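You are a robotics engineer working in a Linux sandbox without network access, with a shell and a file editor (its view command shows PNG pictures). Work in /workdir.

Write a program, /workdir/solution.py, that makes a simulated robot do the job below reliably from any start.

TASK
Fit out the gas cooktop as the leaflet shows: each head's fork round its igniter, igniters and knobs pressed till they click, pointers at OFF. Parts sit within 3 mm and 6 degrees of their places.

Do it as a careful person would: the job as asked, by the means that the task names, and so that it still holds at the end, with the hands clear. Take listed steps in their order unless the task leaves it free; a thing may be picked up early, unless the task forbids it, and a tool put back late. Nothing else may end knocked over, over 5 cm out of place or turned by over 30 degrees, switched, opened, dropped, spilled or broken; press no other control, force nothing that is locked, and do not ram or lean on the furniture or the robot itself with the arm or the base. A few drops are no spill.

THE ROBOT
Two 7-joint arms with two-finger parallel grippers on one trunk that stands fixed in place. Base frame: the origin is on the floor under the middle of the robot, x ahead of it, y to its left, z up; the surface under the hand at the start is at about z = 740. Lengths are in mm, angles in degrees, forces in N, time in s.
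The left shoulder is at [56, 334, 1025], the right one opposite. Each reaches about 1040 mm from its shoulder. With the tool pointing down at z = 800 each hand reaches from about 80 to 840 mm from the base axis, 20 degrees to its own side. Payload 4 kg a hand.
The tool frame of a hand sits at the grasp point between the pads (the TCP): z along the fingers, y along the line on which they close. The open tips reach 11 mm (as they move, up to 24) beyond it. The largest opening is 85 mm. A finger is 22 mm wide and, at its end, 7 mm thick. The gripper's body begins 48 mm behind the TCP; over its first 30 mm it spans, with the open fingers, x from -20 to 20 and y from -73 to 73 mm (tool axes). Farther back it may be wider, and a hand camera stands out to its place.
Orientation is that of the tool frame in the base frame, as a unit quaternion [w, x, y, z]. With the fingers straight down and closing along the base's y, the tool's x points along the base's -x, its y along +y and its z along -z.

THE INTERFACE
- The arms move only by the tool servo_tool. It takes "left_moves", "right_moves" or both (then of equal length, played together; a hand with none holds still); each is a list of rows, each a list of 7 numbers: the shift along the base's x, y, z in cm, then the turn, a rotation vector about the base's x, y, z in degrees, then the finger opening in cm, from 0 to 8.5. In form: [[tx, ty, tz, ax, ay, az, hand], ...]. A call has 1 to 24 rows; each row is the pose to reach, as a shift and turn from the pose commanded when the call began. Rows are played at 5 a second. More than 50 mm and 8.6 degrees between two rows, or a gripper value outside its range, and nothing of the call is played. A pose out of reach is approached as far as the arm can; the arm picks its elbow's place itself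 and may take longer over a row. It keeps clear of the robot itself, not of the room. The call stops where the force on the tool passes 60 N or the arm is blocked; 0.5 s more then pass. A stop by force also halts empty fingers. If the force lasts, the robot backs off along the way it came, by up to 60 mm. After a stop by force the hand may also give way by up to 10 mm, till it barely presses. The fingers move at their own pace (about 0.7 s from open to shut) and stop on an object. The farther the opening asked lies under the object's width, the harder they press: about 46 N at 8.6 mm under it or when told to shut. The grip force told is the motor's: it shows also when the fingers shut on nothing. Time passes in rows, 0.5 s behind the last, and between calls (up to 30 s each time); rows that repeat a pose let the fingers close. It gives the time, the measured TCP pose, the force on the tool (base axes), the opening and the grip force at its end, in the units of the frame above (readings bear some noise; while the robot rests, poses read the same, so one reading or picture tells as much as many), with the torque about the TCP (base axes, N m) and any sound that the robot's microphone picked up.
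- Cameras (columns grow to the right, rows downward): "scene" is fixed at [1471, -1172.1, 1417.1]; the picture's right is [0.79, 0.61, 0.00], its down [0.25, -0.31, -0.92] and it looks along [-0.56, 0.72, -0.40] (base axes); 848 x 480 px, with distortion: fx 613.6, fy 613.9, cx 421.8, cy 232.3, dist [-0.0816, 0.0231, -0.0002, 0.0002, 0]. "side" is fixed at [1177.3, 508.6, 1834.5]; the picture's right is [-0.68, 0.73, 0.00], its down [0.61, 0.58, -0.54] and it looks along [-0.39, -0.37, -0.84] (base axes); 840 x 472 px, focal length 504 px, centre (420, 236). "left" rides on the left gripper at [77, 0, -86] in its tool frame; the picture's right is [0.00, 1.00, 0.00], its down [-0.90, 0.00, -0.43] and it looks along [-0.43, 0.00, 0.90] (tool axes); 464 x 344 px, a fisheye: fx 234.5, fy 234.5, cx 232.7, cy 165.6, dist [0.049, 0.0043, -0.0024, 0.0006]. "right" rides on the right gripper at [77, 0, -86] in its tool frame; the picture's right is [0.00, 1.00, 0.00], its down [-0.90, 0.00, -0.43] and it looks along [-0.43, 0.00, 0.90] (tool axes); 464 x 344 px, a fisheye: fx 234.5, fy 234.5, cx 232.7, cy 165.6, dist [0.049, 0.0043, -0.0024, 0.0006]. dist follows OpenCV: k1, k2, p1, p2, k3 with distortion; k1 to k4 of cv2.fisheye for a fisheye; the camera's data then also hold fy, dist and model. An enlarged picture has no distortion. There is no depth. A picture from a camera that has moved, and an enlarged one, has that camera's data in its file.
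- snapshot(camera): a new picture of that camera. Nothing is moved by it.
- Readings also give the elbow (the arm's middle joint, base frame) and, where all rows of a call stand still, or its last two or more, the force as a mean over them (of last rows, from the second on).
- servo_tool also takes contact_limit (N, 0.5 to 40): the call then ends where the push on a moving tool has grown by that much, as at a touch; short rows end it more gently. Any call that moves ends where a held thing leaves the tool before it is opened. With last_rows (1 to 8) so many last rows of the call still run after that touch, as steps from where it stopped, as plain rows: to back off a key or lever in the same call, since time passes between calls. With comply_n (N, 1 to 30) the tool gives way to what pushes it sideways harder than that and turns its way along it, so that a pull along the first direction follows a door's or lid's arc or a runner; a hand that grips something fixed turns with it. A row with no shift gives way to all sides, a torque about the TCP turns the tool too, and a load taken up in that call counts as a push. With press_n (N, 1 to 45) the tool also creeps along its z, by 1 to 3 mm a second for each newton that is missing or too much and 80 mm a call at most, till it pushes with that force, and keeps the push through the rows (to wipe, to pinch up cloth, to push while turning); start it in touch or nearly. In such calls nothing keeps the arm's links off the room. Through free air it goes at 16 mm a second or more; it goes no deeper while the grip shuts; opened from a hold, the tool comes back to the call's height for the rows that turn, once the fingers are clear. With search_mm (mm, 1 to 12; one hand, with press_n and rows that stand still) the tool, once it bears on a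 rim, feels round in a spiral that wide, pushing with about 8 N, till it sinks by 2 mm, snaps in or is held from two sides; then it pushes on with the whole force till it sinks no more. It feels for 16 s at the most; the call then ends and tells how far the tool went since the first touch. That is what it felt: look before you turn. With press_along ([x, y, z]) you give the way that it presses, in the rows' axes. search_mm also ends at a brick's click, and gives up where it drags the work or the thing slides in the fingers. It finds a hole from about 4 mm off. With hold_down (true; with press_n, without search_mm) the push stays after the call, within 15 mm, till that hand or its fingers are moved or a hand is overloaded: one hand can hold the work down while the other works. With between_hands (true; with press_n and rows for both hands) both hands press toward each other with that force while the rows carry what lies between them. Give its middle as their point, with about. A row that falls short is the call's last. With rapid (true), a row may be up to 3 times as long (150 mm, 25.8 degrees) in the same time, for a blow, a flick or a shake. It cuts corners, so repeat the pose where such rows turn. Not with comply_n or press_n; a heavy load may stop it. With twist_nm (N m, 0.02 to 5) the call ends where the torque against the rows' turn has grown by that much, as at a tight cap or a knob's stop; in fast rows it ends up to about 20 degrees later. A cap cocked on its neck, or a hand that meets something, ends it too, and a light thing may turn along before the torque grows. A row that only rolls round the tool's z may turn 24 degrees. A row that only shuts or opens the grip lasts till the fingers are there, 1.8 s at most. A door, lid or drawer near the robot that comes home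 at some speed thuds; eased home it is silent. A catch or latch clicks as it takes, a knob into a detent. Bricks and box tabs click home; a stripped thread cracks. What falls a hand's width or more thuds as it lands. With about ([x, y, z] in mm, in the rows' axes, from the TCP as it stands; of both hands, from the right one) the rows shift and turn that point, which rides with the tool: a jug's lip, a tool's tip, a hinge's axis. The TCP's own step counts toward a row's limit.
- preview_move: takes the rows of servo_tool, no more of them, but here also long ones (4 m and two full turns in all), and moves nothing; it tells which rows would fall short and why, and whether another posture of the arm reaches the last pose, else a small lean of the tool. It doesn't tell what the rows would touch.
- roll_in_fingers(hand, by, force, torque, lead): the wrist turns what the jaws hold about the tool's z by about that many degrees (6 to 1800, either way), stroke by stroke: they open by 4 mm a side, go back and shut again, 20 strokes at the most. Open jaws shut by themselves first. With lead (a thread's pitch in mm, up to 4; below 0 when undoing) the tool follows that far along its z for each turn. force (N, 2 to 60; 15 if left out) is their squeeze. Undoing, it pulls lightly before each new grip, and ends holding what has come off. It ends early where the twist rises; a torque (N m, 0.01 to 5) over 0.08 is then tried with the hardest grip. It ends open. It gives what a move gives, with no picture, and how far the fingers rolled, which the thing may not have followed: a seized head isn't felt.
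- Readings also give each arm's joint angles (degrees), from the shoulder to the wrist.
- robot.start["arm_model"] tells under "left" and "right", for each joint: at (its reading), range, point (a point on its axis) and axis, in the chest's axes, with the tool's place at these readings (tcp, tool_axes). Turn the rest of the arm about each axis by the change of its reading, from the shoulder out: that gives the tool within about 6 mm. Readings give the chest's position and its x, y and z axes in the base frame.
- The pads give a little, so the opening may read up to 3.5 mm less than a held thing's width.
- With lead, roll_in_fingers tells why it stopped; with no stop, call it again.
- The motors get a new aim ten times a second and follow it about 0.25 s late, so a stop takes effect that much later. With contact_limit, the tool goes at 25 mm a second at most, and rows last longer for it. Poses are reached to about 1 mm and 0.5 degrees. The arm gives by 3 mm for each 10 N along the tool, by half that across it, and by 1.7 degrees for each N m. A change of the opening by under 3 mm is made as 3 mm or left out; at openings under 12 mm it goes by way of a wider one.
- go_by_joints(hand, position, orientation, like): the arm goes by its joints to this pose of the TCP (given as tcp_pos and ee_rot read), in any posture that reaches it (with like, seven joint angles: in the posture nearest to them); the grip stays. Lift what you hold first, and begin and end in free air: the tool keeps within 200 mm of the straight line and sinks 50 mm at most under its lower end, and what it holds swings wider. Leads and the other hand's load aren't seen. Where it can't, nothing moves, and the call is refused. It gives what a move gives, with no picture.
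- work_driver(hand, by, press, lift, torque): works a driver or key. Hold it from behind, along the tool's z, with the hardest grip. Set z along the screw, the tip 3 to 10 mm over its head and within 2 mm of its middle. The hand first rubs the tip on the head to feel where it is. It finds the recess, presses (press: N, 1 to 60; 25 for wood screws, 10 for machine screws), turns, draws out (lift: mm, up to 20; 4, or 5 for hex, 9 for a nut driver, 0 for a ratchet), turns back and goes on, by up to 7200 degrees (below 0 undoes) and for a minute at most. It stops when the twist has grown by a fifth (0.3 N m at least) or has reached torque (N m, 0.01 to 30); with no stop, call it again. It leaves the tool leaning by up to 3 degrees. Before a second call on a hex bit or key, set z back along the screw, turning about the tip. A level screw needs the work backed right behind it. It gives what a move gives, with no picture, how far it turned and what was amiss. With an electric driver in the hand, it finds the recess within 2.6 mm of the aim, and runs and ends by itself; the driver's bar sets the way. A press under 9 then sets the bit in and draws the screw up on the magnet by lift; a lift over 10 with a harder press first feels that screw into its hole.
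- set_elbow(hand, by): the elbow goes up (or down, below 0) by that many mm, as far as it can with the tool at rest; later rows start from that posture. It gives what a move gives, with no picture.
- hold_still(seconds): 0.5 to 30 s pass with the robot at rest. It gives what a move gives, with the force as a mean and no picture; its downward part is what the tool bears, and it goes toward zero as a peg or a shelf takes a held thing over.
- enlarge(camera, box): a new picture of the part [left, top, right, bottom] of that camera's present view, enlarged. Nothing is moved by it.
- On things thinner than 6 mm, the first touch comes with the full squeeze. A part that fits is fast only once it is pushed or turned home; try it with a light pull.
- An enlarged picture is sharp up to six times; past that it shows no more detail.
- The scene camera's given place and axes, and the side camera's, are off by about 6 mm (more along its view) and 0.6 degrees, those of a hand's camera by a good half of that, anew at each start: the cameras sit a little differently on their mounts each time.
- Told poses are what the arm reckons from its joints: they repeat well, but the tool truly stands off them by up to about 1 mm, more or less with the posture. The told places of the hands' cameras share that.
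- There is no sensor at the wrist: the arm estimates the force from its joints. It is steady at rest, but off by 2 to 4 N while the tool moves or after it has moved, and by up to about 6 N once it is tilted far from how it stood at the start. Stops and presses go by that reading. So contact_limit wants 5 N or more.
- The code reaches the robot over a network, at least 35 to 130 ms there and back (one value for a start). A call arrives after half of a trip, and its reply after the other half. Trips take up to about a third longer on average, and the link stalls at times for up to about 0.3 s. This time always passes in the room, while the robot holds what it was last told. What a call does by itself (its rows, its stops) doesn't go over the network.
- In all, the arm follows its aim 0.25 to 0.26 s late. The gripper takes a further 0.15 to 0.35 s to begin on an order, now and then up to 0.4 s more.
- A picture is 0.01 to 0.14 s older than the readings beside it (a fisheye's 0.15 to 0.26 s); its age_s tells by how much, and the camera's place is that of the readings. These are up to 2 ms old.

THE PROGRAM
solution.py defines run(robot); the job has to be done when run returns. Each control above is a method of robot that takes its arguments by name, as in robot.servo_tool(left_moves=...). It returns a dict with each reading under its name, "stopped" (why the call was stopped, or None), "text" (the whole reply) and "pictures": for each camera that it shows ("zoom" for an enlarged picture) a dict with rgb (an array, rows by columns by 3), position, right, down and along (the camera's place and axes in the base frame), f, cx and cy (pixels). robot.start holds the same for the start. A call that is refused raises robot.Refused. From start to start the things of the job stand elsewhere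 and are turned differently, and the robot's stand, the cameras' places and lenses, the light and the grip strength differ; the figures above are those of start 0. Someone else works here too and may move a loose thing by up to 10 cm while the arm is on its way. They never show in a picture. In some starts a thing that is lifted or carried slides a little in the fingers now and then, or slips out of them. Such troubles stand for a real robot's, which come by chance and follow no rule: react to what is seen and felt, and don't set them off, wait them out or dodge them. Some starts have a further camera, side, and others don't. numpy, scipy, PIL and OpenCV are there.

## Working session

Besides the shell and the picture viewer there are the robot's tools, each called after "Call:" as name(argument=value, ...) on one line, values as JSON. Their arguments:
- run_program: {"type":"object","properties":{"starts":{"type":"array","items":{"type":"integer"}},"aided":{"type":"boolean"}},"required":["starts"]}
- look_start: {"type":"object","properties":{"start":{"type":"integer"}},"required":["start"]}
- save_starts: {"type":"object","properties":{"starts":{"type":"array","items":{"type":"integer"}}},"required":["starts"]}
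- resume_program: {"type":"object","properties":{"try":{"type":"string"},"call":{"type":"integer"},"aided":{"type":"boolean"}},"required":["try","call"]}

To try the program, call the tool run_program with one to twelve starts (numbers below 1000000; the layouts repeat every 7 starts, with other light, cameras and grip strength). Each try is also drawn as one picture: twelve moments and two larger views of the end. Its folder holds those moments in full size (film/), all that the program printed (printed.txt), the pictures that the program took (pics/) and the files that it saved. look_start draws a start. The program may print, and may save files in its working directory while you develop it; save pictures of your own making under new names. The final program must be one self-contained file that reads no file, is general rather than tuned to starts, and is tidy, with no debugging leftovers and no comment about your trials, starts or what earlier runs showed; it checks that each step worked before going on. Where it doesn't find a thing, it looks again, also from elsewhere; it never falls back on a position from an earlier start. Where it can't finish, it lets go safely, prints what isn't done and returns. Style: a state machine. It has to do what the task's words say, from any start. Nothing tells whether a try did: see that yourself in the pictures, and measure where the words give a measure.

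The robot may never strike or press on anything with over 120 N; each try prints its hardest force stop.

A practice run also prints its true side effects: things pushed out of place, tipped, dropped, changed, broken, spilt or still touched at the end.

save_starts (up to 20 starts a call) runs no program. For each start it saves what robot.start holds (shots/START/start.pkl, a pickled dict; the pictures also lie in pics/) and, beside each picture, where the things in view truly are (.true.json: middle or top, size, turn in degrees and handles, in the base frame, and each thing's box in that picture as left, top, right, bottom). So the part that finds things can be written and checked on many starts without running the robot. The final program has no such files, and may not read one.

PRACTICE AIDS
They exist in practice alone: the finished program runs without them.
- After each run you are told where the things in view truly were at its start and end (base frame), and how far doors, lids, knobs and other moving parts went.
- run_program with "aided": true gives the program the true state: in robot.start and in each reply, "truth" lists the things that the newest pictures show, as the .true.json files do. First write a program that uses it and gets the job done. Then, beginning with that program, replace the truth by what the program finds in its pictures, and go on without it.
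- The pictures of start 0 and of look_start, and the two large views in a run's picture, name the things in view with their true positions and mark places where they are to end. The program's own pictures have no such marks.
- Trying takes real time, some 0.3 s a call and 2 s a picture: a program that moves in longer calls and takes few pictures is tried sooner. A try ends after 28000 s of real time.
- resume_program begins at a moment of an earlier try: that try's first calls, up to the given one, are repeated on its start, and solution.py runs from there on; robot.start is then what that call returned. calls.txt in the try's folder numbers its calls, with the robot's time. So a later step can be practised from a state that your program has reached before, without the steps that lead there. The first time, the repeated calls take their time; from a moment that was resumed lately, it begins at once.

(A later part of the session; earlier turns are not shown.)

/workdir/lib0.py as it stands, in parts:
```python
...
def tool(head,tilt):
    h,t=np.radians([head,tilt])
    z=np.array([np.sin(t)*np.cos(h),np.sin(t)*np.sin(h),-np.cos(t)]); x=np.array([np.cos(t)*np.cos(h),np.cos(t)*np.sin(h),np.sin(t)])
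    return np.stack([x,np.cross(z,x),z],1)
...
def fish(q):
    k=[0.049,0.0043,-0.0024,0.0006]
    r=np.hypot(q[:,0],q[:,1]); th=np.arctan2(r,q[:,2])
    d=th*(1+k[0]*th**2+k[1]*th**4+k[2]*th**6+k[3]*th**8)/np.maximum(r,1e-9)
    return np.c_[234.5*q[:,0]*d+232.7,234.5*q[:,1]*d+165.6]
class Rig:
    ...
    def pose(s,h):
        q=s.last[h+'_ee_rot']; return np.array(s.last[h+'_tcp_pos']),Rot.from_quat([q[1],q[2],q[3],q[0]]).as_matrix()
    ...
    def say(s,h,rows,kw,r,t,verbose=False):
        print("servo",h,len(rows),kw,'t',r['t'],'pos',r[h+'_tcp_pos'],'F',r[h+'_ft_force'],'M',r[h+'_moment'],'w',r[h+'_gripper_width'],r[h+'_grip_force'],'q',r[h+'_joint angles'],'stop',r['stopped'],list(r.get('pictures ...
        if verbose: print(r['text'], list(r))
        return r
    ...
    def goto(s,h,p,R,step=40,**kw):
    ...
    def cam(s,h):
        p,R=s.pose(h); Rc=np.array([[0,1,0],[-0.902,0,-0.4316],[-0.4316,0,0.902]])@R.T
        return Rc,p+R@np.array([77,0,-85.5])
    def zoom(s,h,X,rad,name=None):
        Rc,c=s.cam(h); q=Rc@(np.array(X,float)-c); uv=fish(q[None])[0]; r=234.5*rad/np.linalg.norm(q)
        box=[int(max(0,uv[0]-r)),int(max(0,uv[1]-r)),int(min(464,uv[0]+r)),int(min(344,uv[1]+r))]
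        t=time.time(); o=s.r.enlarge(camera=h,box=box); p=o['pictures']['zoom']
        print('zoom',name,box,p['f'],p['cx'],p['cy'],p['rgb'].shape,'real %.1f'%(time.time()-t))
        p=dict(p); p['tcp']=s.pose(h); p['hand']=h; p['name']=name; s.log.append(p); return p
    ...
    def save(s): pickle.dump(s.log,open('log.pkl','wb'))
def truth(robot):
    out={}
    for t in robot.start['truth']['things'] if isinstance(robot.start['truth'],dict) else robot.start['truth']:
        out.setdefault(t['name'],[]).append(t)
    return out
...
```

View /workdir/v/a.png

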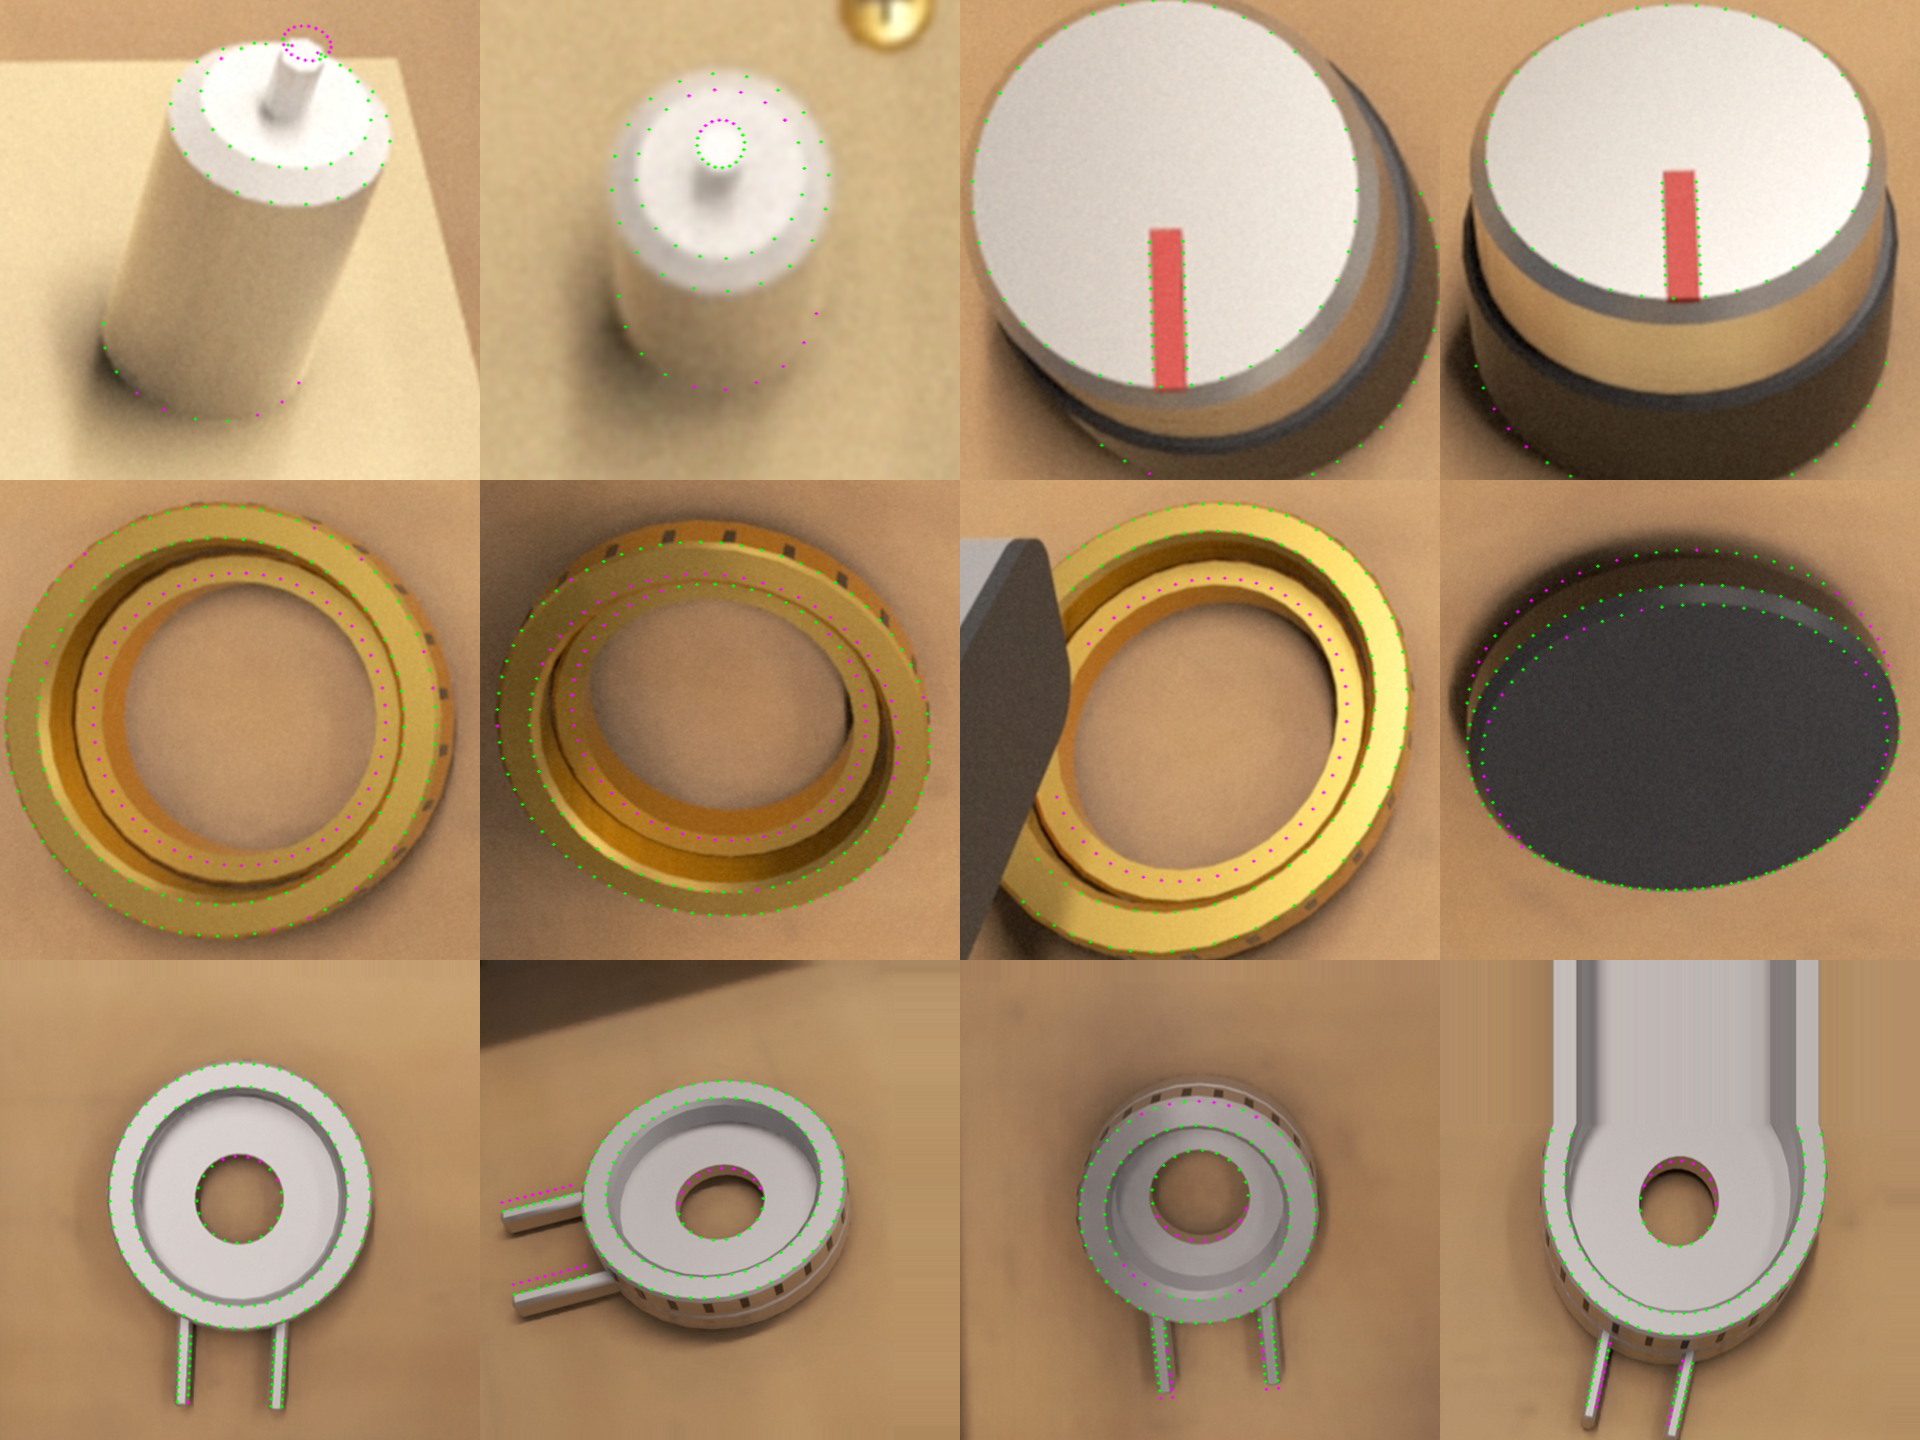

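View /workdir/v/b.png

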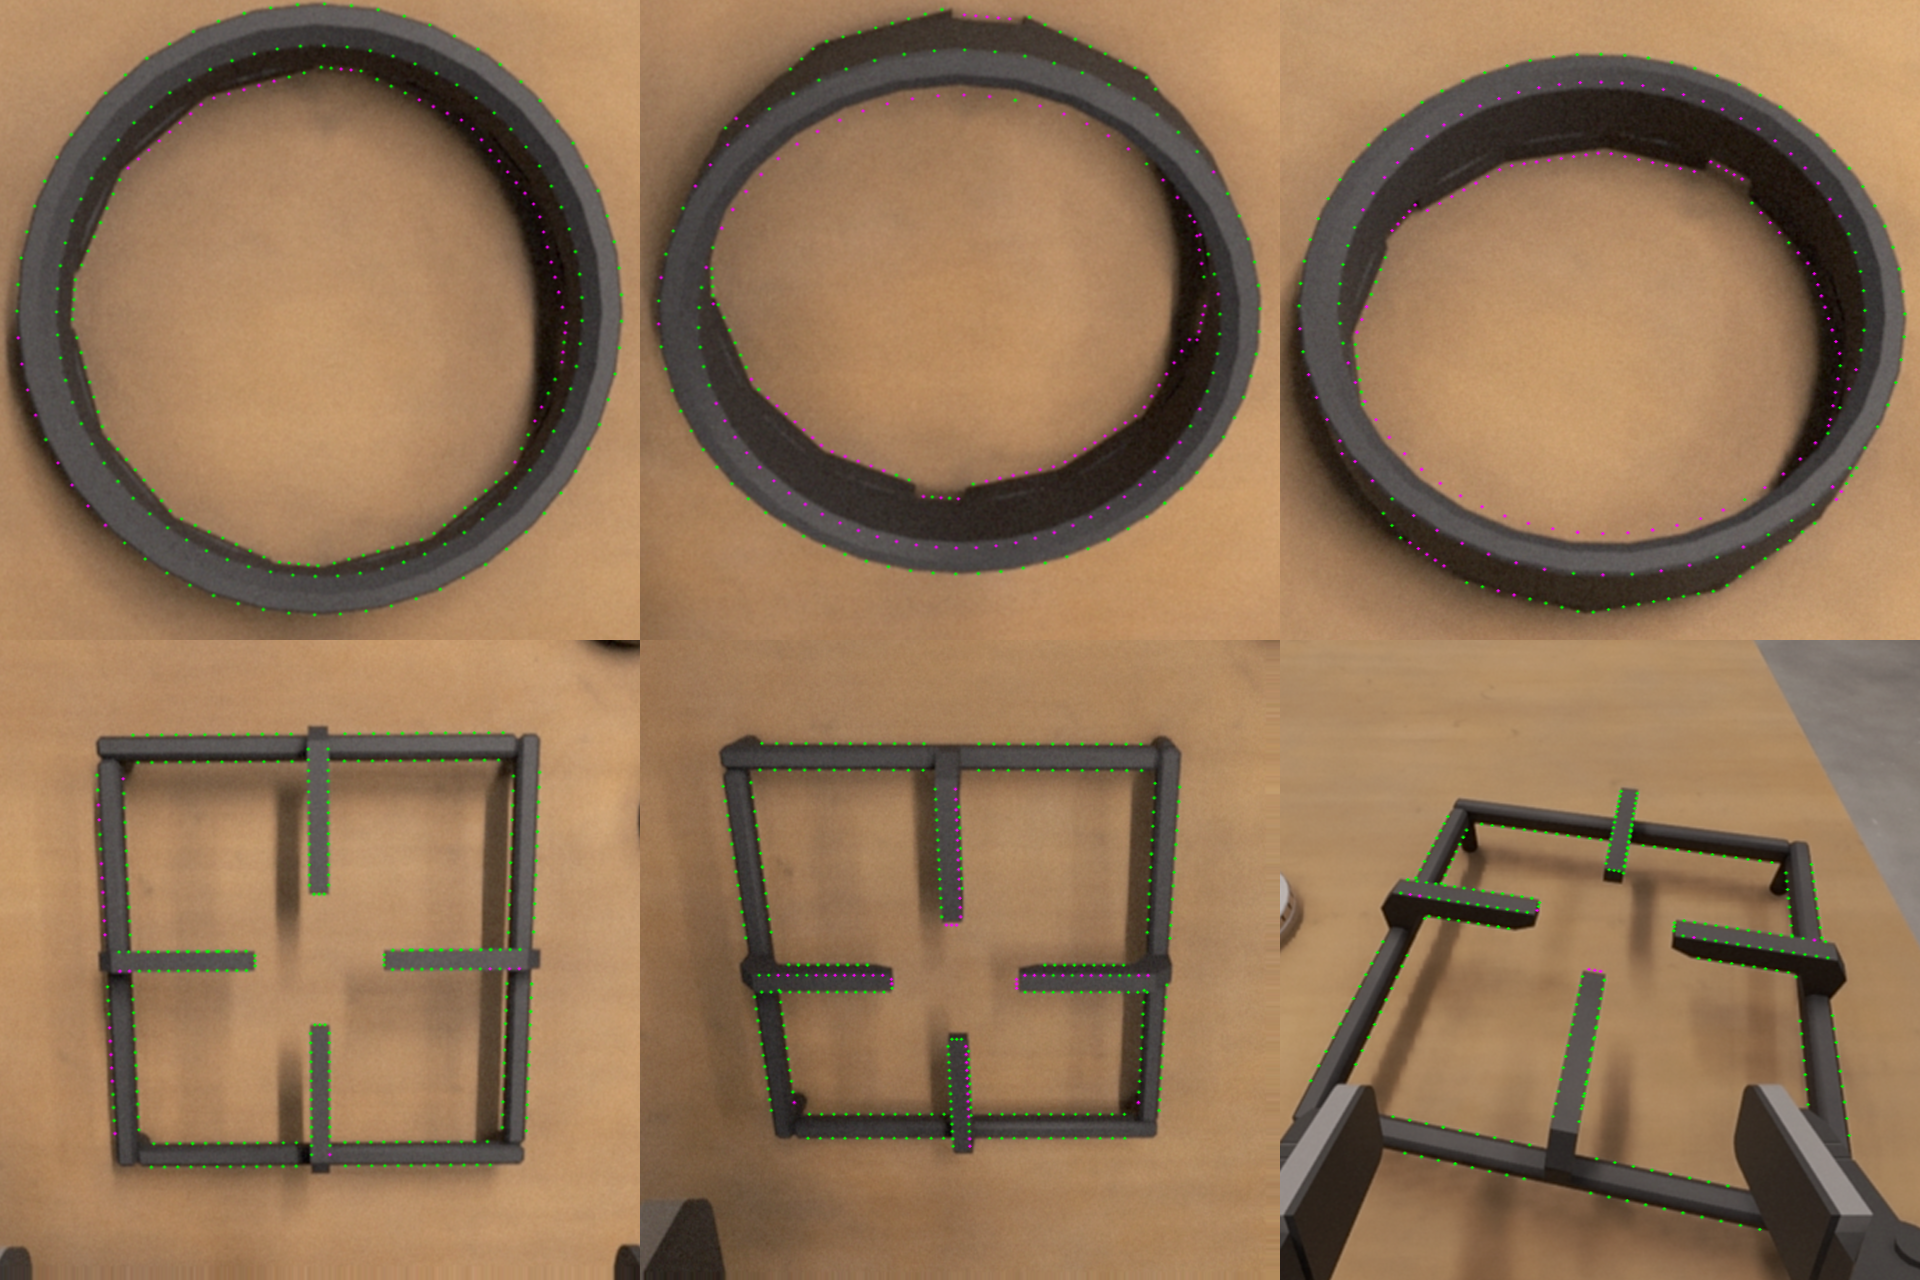

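```bash
cd /workdir && sed -i 's/^        print("servo"/        if 0: print("servo"/; s/^        print(.zoom./        if 0: print("zoom"/; s/; print(.   err.*$//' lib0.py && cat > t.py <<'EOF'
def run(robot):
    g=Rig(robot); T=truth(robot)
    def still(t=0.5): g.last=robot.hold_still(seconds=t)
    def keep(h,p,name):
        p=dict(p); p['tcp']=g.pose(h); p['hand']=h; p['name']=name; p['w']=g.last[h+'_gripper_width']; g.log.append(p)
    def tile(h,box,name): keep(h,robot.enlarge(camera=h,box=box)['pictures']['zoom'],name)
    def flip(h,p,R):
        x=Rot.from_matrix(R).as_quat()
        g.last=robot.go_by_joints(hand=h,position=p,orientation=[float(x[3]),*map(float,x[:3])],like=[-22,26,-27,69,12,87,-3])
    c=T['gas cooktop'][0]; a=np.radians(c['yaw'])
    def W(x,y): return [c['centre'][0]+x*np.cos(a)-y*np.sin(a),c['centre'][1]+x*np.sin(a)+y*np.cos(a),790]
    things=[(n,t['centre'],max(t['size'])*(.8 if 'grate' in n else .68)+3) for n in T for t in T[n] if n!='gas cooktop']
    things+=[('cooktop',W(105,110),66),('cooktop',W(105,-90),60),('cooktop',W(-105,75),70),('cooktop',W(10,5),45),('cooktop',W(-80,-160),55),('cooktop',W(105,-57),20),('cooktop',W(-47,-160),20)]
    def shoot(h):
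        Rc,cc=g.cam(h)
        for n,X,r in things:
            q=Rc@(np.array(X)-cc); d=np.array(X)-cc
            if q[2]>0 and np.hypot(d[0],d[1])<-d[2]*.85:
                uv=fish(q[None])[0]
                if 50<uv[0]<414 and 35<uv[1]<(235 if abs(uv[0]-232)<50 else 185): p=g.zoom(h,X,r,n); p['w']=85; p['at']=X
    try:
        for h,s in (('left',1),('right',-1)):
            p,R=g.pose(h)
            if p[2]<1070: g.goto(h,[p[0],p[1],1080],R)
            flip(h,[540,s*430,1060],tool(0,10))
        for h,s in (('left',1),('right',-1)):
            still(); tile(h,[90,180,210,300],'padL'); tile(h,[255,180,375,300],'padR')
            if s>0: P=[(540,430,0),(540,290,0),(680,240,0),(800,260,0),(820,400,0),(720,360,0),(700,480,0),(690,620,0),(590,570,0),(600,420,0),(640,150,30),(760,110,30),(680,30,30),(540,60,30),(560,200,30)]
            else: P=[(500,-430,0),(480,-300,0),(620,-250,0),(780,-240,0),(790,-370,0),(780,-520,0),(650,-380,0),(760,-120,30),(800,-20,30),(640,-80,30),(520,-150,30)]
            for x,y,dz in P:
                g.goto(h,[x,s*abs(y),850+dz],tool(0,20 if x<770 else 28)); still(); shoot(h)
            g.goto(h,[540,s*430,1060],tool(0,10))
        print(len(g.log))
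    finally: g.save()
EOF
cat lib0.py t.py > solution.py; python3 -c "import ast;ast.parse(open('solution.py').read())"; grep -n print solution.py | cut -c1-90
```

```text
24:        if verbose: print(r["text"], list(r))
27:        if 0: print("servo",h,len(rows),kw,'t',r['t'],'pos',r[h+'_tcp_pos'],'F',r[h+'_f
28:        if verbose: print(r['text'], list(r))
56:        if 0: print("zoom",name,box,p['f'],p['cx'],p['cy'],p['rgb'].shape,'real %.1f'%(
93:    print('ik',q.round(0),round(e,2)); g.say(h,[],'joints',r,t); p1,R1=g.pose(h)
126:        print(len(g.log))
```

Call:
run_program(starts=[0,4], aided=true)

```text
start 0: the program ran to its end; ended at 99 s after 115 calls; force stops 0; side effects: none; picture: runs/008_start0/film.png
truly, at the start (base frame, mm): gas cooktop middle [657.0, -15.0, 772.0], turned 88.0 degrees; large burner head middle [782.0, -295.0, 746.0], turned 94.0 degrees; large burner cap middle [490.0, -304.0, 746.0], turned 82.0 degrees; pan grate middle [820.0, -466.0, 766.0], turned 65.0 degrees; medium burner head middle [683.0, -296.0, 746.0], turned 101.0 degrees; medium burner cap middle [635.0, 284.0, 746.0], turned 75.0 degrees; pan grate middle [552.0, -503.0, 766.0], turned 100.0 degrees; small burner head middle [577.0, -328.0, 746.0], turned 95.0 degrees; small burner cap middle [484.0, 268.0, 746.0], turned 57.0 degrees; pan grate middle [510.0, 477.0, 766.0], turned 102.0 degrees; flame ring middle [725.0, 337.0, 747.0], turned 86.0 degrees; wok ring middle [696.0, 563.0, 752.0], turned 89.0 degrees; igniter middle [785.0, 275.0, 763.0], turned 90.0 degrees; burner knob middle [868.0, 309.0, 752.0], turned 93.0 degrees; igniter middle [740.0, 275.0, 763.0], turned 90.0 degrees; burner knob middle [903.0, 394.0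, 752.0], turned 86.0 degrees
truly, at the end (base frame, mm): gas cooktop middle [657.0, -15.0, 772.0], turned 88.0 degrees; large burner head middle [782.0, -295.0, 746.0], turned 94.0 degrees; large burner cap middle [490.0, -304.0, 746.0], turned 82.0 degrees; pan grate middle [820.0, -466.0, 766.0], turned 65.0 degrees; medium burner head middle [683.0, -296.0, 746.0], turned 101.0 degrees; medium burner cap middle [635.0, 284.0, 746.0], turned 75.0 degrees; pan grate middle [552.0, -503.0, 766.0], turned 100.0 degrees; small burner head middle [577.0, -328.0, 746.0], turned 95.0 degrees; small burner cap middle [484.0, 268.0, 746.0], turned 57.0 degrees; pan grate middle [510.0, 477.0, 766.0], turned 102.0 degrees; flame ring middle [725.0, 337.0, 747.0], turned 86.0 degrees; wok ring middle [696.0, 563.0, 752.0], turned 89.0 degrees; igniter middle [785.0, 275.0, 763.0], turned 90.0 degrees; burner knob middle [868.0, 309.0, 752.0], turned 93.0 degrees; igniter middle [740.0, 275.0, 763.0], turned 90.0 degrees; burner knob middle [903.0, 394.0, 752.0], turned 86.0 degrees
57

start 4: the program ran to its end; ended at 106 s after 117 calls; force stops 0; side effects: none; picture: runs/008_start4/film.png
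truly, at the start (base frame, mm): gas cooktop middle [689.0, -4.0, 772.0], turned 94.0 degrees; large burner head middle [790.0, -299.0, 746.0], turned 67.0 degrees; large burner cap middle [455.0, -300.0, 746.0], turned 90.0 degrees; pan grate middle [769.0, -465.0, 766.0], turned 84.0 degrees; medium burner head middle [678.0, -313.0, 746.0], turned 109.0 degrees; medium burner cap middle [624.0, 306.0, 746.0], turned 81.0 degrees; pan grate middle [493.0, -469.0, 766.0], turned 83.0 degrees; small burner head middle [586.0, -303.0, 746.0], turned 94.0 degrees; small burner cap middle [445.0, 297.0, 746.0], turned 78.0 degrees; pan grate middle [489.0, 478.0, 766.0], turned 96.0 degrees; flame ring middle [699.0, 395.0, 747.0], turned 86.0 degrees; wok ring middle [683.0, 542.0, 752.0], turned 104.0 degrees; igniter middle [785.0, 275.0, 763.0], turned 90.0 degrees; burner knob middle [856.0, 340.0, 752.0], turned 74.0 degrees; igniter middle [740.0, 275.0, 763.0], turned 90.0 degrees; burner knob middle [773.0, 422.0, 752.0], turned 90.0 degrees
truly, at the end (base frame, mm): gas cooktop middle [689.0, -4.0, 772.0], turned 94.0 degrees; large burner head middle [790.0, -299.0, 746.0], turned 67.0 degrees; large burner cap middle [455.0, -300.0, 746.0], turned 90.0 degrees; pan grate middle [769.0, -465.0, 766.0], turned 84.0 degrees; medium burner head middle [678.0, -313.0, 746.0], turned 109.0 degrees; medium burner cap middle [624.0, 306.0, 746.0], turned 81.0 degrees; pan grate middle [493.0, -469.0, 766.0], turned 83.0 degrees; small burner head middle [586.0, -303.0, 746.0], turned 94.0 degrees; small burner cap middle [445.0, 297.0, 746.0], turned 78.0 degrees; pan grate middle [489.0, 478.0, 766.0], turned 96.0 degrees; flame ring middle [699.0, 395.0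, 747.0], turned 86.0 degrees; wok ring middle [683.0, 542.0, 752.0], turned 104.0 degrees; igniter middle [785.0, 275.0, 763.0], turned 90.0 degrees; burner knob middle [856.0, 340.0, 752.0], turned 74.0 degrees; igniter middle [740.0, 275.0, 763.0], turned 90.0 degrees; burner knob middle [773.0, 422.0, 752.0], turned 90.0 degrees
58
```

```bash
cd /workdir && ls && cat src/1_geometry.py src/2_shapes.py
```

```text
dev.py
geo.py
lib0.py
mont.py
old
pics
runs
shots
solution.py
src
start0
t.py
t1.py
t2.py
t3.py
t4.py
t5.py
truth.py
v
import itertools

import cv2
import numpy as np
from scipy.spatial.transform import Rotation


# ---------------------------------------------------------------- frames (mm, degrees)

def frame(position=(0, 0, 0), turn=(0, 0, 0)):
    """4x4 pose from a position and a rotation vector."""
    pose = np.eye(4)
    pose[:3, :3] = Rotation.from_rotvec(np.array(turn, float), degrees=True).as_matrix()
    pose[:3, 3] = position
    return pose


def level(x, y, z, yaw=0.0):
    return frame((x, y, z), (0, 0, yaw))


def inverse(pose):
    return np.linalg.inv(pose)


def apply(pose, points):
    """Points moved by a pose, or by each of a stack of poses."""
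    turned = np.asarray(points, float) @ np.swapaxes(pose[..., :3, :3], -1, -2)
    return turned + (pose[:3, 3] if pose.ndim == 2 else pose[:, None, :3, 3])


def shifted(pose, shift):
    return frame(shift) @ pose


def raised(pose, height):
    return shifted(pose, (0, 0, height))


def turn_between(start, end):
    return Rotation.from_matrix(end[:3, :3] @ start[:3, :3].T).as_rotvec(degrees=True)


def blend(start, end, part):
    pose = frame(turn=turn_between(start, end) * part) @ start
    pose[:3, 3] = start[:3, 3] + (end[:3, 3] - start[:3, 3]) * part
    return pose


def yaw_of(pose):
    return np.degrees(np.arctan2(pose[1, 0] - pose[0, 1], pose[0, 0] + pose[1, 1]))


def lean_of(pose):
    return np.degrees(np.arccos(np.clip(pose[2, 2], -1, 1)))


def wrap(angle, period=360.0):
    return (angle + period / 2) % period - period / 2


def apart(a, b):
    """Horizontal distance between two poses."""
    return np.linalg.norm(a[:2, 3] - b[:2, 3])


def tool_pose(position, heading, tilt):
    """Fingers down with the camera toward `heading`, the tips leaning that way by `tilt`."""
    return level(*position, heading) @ frame(turn=(0, -tilt, 0)) @ frame(turn=(180, 0, 0))


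def unit(v):
    return v / np.maximum(np.linalg.norm(v, axis=-1, keepdims=True), 1e-9)


# ---------------------------------------------------------------- shapes

class Shape:
    """A body in its own frame: solids that block the view and the hand, and the edges that show."""

    def __init__(self, name, **facts):
        self.name = name
        self.rings = np.zeros((0, 6))      # x, y, inner radius, outer radius, bottom, top
        self.boxes = np.zeros((0, 6))      # low corner, high corner
        self.edges = np.zeros((0, 10))     # point, direction, side it shows from, seen from all round
        self.__dict__.update(facts)

    def ring(self, inner, outer, bottom, top, at=(0, 0)):
        self.rings = np.vstack([self.rings, [*at, inner, outer, bottom, top]])

    def box(self, a, b):
        self.boxes = np.vstack([self.boxes, [*np.minimum(a, b), *np.maximum(a, b)]])

    def add_edges(self, points, directions, facing, outline):
        columns = [np.broadcast_to(c, (len(points), 3)) for c in (points, directions, facing)]
        self.edges = np.vstack([self.edges, np.hstack(columns + [np.full((len(points), 1), outline)])])

    def rim(self, radius, z, at=(0, 0), side=0, outline=False):
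        """A level circle; side +1 or -1 if it shows only from outside or only from inside."""
        angles = np.linspace(0, 2 * np.pi, int(np.clip(radius * 2.5, 20, 72)), endpoint=False) + 0.07
        out = np.c_[np.cos(angles), np.sin(angles), 0 * angles]
        self.add_edges(out * radius + [*at, z], np.cross([0, 0, 1], out), out * side, outline)

    def line(self, a, b, step=3.0, facing=(0, 0, 0), outline=False):
        a, b = np.array(a, float), np.array(b, float)
        count = max(2, round(np.linalg.norm(b - a) / step))
        parts = (np.arange(count)[:, None] + 0.5) / count
        self.add_edges(a + (b - a) * parts, unit(b - a), np.array(facing, float), outline)

    def fourfold(self):
        """Repeat the boxes and edges in all four quarters."""
        boxes, edges = self.boxes, self.edges
        for yaw in (90, 180, 270):
            quarter = level(0, 0, 0, yaw)
            for box in boxes:
                self.box(*apply(quarter, box.reshape(2, 3)))
            turned = apply(quarter, edges[:, :9].reshape(-1, 3)).reshape(-1, 9)
            self.edges = np.vstack([self.edges, np.c_[turned, edges[:, 9]]])

    def hides(self, points, eye, grow):
        """Which points lie behind the solids (grown by `grow`), as seen from `eye`."""
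        rays = eye - points
        rays[np.abs(rays) < 1e-6] = 1e-6
        hidden = np.zeros(len(points), bool)
        if len(self.boxes):
            a = (self.boxes[:, None, :3] - grow - points) / rays
            b = (self.boxes[:, None, 3:] + grow - points) / rays
            enter, leave = np.minimum(a, b).max(2), np.maximum(a, b).min(2)
            hidden |= (np.maximum(enter, 0) < np.minimum(leave, 1)).any(0)
        if len(self.rings):
            x, y, inner, outer, bottom, top = self.rings.T[:, :, None]
            a, b = (bottom - grow - points[:, 2]) / rays[:, 2], (top + grow - points[:, 2]) / rays[:, 2]
            enter, leave = np.maximum(np.minimum(a, b), 0), np.minimum(np.maximum(a, b), 1)
            x, y = points[:, 0] - x, points[:, 1] - y
            nearest = np.clip(-(x * rays[:, 0] + y * rays[:, 1]) / (rays[:, :2] ** 2).sum(1), enter, leave)
            radii = [np.hypot(x + t * rays[:, 0], y + t * rays[:, 1]) for t in (nearest, enter, leave)]
            solid = (radii[0] < outer + grow) & ((inner == 0) | (np.maximum(*radii[1:]) > inner - grow))
            hidden |= ((enter < leave) & solid).any(0)
        return hidden

    def gap(self, points):
        """How far points are above or beside the solids; negative inside or under one."""
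        gap = np.full(len(points), np.inf)
        for box in self.boxes:
            beside = np.maximum(box[:2] - points[:, :2], points[:, :2] - box[3:5]).max(1)
            gap = np.minimum(gap, np.maximum(beside, points[:, 2] - box[5]))
        for x, y, inner, outer, _, top in self.rings:
            radius = np.hypot(points[:, 0] - x, points[:, 1] - y)
            beside = np.maximum(radius - outer, inner - radius) if inner else radius - outer
            gap = np.minimum(gap, np.maximum(beside, points[:, 2] - top))
        return gap

    def bounds(self):
        reach = self.rings[:, 3:4]
        low = np.vstack([self.boxes[:, :3], np.c_[self.rings[:, :2] - reach, self.rings[:, 4]]])
        high = np.vstack([self.boxes[:, 3:], np.c_[self.rings[:, :2] + reach, self.rings[:, 5]]])
        return low.min(0), high.max(0)


class Thing:
    """A shape at a pose in the base frame."""

    def __init__(self, shape, pose):
        self.shape, self.pose = shape, pose

    def hides(self, points, eye, grow):
        back = inverse(self.pose)
        return self.shape.hides(apply(back, points), apply(back, eye), grow)

    def gap(self, points):
        """Like Shape.gap, but only worked out for points that are near."""
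        local = apply(inverse(self.pose), points)
        low, high = self.shape.bounds()
        gap = np.maximum(np.maximum(low - local, local - high)[:, :2].max(1), local[:, 2] - high[2])
        near = gap < 25
        gap[near] = self.shape.gap(local[near])
        return gap


# Parts have their origin in the middle of their underside; +y is the fork's or the pointer's side.
# symmetry: the turn after which a part is the same again (0 for any); grips: (x, y, width) of the
# places to take it by with the camera toward its +x; low: how near the finger tips may go to its foot.

PLATE = 44.0
BURNERS = {'large': (-105, 75, 31), 'medium': (105, 110, 26), 'small': (105, -90, 21)}   # x, y, radius
SPINDLES = [(-171, -160), (-109, -160), (-47, -160)]


def cooktop_shape():
    """Origin in the middle of the plate's top; +y is its back, where the OFF marks lie."""
    s = Shape('cooktop')
    s.box((-220, -220, -PLATE), (220, 220, 0))
    for x, y, r in BURNERS.values():
        s.ring(0, r + 3, 0, 8, (x, y))
        s.ring(0, 8, 8, 13.7, (x, y))
        s.rim(r + 30, 0, (x, y), outline=True)
        s.rim(r + 2.1, 8, (x, y))
        s.rim(6.55, 13.7, (x, y))
        socket = (x, y + r + 12)
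        s.ring(4, 7.5, 0, 9.5, socket)
        s.rim(5.47, 9.5, socket)
        s.rim(7.14, 9.5, socket)
        for dx, dy in itertools.product((-86, 86), repeat=2):
            cup = (x + dx, y + dy)
            s.ring(6, 10, 0, 3, cup)
            s.rim(10.05, 0, cup, side=1)
            s.rim(10.05, 3, cup, side=-1)
    for spindle in SPINDLES:
        s.ring(0, 3, 0, 20, spindle)
        s.rim(2, 20, spindle)
        s.rim(3, 0, spindle, side=1)
    return s


def igniter_shape():
    s = Shape('igniter', colour='white', probe=(3, 28), symmetry=0, size=6.1, height=33)
    s.ring(0, 4, 0, 7)
    s.ring(0, 6.1, 7, 27)
    s.ring(0, 1.3, 27, 33)
    s.rim(4.7, 28)
    s.rim(6.1, 26.6, outline=True)
    s.rim(6.1, 7, side=1)
    s.rim(1.3, 33)
    return s


def head_shape(size):
    r = BURNERS[size][2]
    s = Shape(size + ' head', colour='grey', probe=(r - 3, 12), symmetry=360, size=r + 17, height=12)
    s.ring(r - 6, r, 0, 12)
    s.ring(8.6, r - 6, 0, 4.5)
    s.rim(r - 0.7, 12, outline=True)
    s.rim(r - 5, 12, outline=True)
    s.rim(8.6, 4.5, outline=True)
    for side in (-1, 1):
        s.box((side * 8.1, r - 4, 3), (side * 11.1, r + 17, 8))
        for x in (8.5, 10.7):
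            s.line((side * x, r + 1, 8), (side * x, r + 16, 8), step=1.5)
    return s


def flame_ring_shape():
    s = Shape('flame ring', colour='brass', probe=(28, 14), symmetry=0, size=31, height=14)
    s.ring(25, 31, 5, 14)
    s.ring(21, 24.5, 0, 7)
    s.rim(30.35, 14, outline=True)
    s.rim(25.9, 14, outline=True)
    s.rim(21.2, 7)
    return s


def cap_shape(size):
    r = BURNERS[size][2] + 2
    s = Shape(size + ' cap', colour='dark', probe=(r / 2, 13), symmetry=0, size=r, height=13)
    s.ring(0, r, 5, 11.5)
    s.ring(0, r - 1.9, 11.5, 13)
    s.rim(r - 1.9, 13)
    s.rim(r, 11.5, outline=True)
    s.rim(r, 5, side=1)
    return s


def knob_shape():
    s = Shape('knob', colour='grey', probe=(10, 25), symmetry=360, size=19, height=25)
    s.ring(0, 19, 0, 12)
    s.ring(0, 17, 12, 25)
    s.rim(15.95, 25, outline=True)
    s.rim(19, 0, side=1)
    for x in (-1.4, 1.4):
        s.line((x, 3.5, 25), (x, 15, 25), step=1)
    return s


def grate_shape():
    s = Shape('grate', colour='dark', probe=(55, 52), symmetry=90, size=128, height=52)
    s.box((25.5, -3.75, 41), (84, 3.75, 52))
    s.box((77, -3.75, 28), (90.5, 3.75, 45))
    s.box((81.5, -90.5, 20.5), (90.5, 90.5, 30))
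    s.box((82, 82, 0), (90, 90, 21))
    for side in (-1, 1):
        s.line((27, side * 3.75, 52), (81, side * 3.75, 52), step=4, outline=True)
        s.line((35, side * 3.75, 41), (72, side * 3.75, 41), step=4, facing=(0, side, 0))
        for sign in (-1, 1):
            x = 86 + sign * 4.5
            s.line((x, side * 8, 28.5), (x, side * 78, 28.5), step=6, facing=(-sign, 0, 0), outline=True)
            s.line((x, side * 8, 21.5), (x, side * 78, 21.5), step=6, facing=(sign, 0, 0))
    s.line((25.5, -3, 52), (25.5, 3, 52), step=2)
    s.fourfold()
    return s


def wok_ring_shape():
    s = Shape('wok ring', colour='dark', probe=(53.5, 24), symmetry=90, size=58, height=24)
    inner = [(50.7, 6), (43, 27), (27, 43), (6, 50.7)]
    outer = [(57, 6.5), (48.5, 30), (30, 48.5), (6.5, 57)]
    for side, corners in ((-1, inner), (1, outer)):
        for a, b in zip(corners, corners[1:]):
            s.line((*a, 0), (*b, 0), facing=(side * (b[1] - a[1]), side * (a[0] - b[0]), 0))
        radius = corners[0][0] + side * 0.6
        s.line((radius, -5, 6), (radius, 5, 6), step=2, facing=(side, 0, 0))
    s.fourfold()
    s.ring(50, 57.5, 6, 24)
    s.rim(57.3, 24, outline=True)
    s.rim(49.8, 24, outline=True)
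    return s


def rack_shape():
    s = Shape('rack', colour='brass', probe=(9, 12), symmetry=180, size=71, height=12)
    s.box((-69, -17, 0), (69, 17, 12))
    for side in (-1, 1):
        s.line((-68, side * 17, 12), (68, side * 17, 12), step=6, outline=True)
        s.line((side * 69, -16, 12), (side * 69, 16, 12), step=2, outline=True)
    return s


def leaflet_shape():
    """Origin in the middle of the lower edge; +y runs up the sheet and +z points out of its face."""
    s = Shape('leaflet')
    s.box((-210, 0, -4), (210, 297, 0))
    s.line((-210, 0, 0), (210, 0, 0), step=12)
    for side in (-1, 1):
        s.line((side * 210, 0, 0), (side * 210, 297, 0), step=6)
    return s


def tip_reach(opening):
    """How far the finger tips stand beyond the TCP."""
    return np.sqrt(57.5 ** 2 - (opening / 2 - 5.7) ** 2) - 33


def hand_shape(opening):
    """The gripper in its tool frame; its edges are those of the pads' sides that face the camera."""
    s = Shape('hand')
    half, tip = opening / 2, tip_reach(opening)
    for side in (-1, 1):
        s.box((-11, side * half, tip - 37.5), (11, side * (half + 7), tip))
        s.box((-8, side * (half + 7), tip - 45), (8, side * (half + 13), tip - 9))
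        s.box((-14, side * (half + 3), tip - 55), (14, side * (half + 26), tip - 43))
        s.box((-20, side * min(half, half / 2 + 6), -80), (20, side * (half + 32), tip - 48))
        for y in (1.46, 6.54):
            s.line((11, side * (half + y), tip - 33), (11, side * (half + y), tip - 5), step=2)
        for x, z in ((9.54, tip - 1.46), (11, tip - 37.5)):
            s.line((x, side * (half + 2), z), (x, side * (half + 5.5), z), step=0.7)
        s.line((-5, side * half, tip), (5, side * half, tip), step=1.5)
        s.line((-11, side * half, tip - 25), (-11, side * half, tip - 6), step=2)
    s.box((-30, -42, -150), (30, 42, -70))
    return s


COOKTOP, RACK, LEAFLET = cooktop_shape(), rack_shape(), leaflet_shape()
IGNITER, FLAME_RING, KNOB = igniter_shape(), flame_ring_shape(), knob_shape()
GRATE, WOK_RING = grate_shape(), wok_ring_shape()
HEADS = {size: head_shape(size) for size in BURNERS}
CAPS = {size: cap_shape(size) for size in BURNERS}
```

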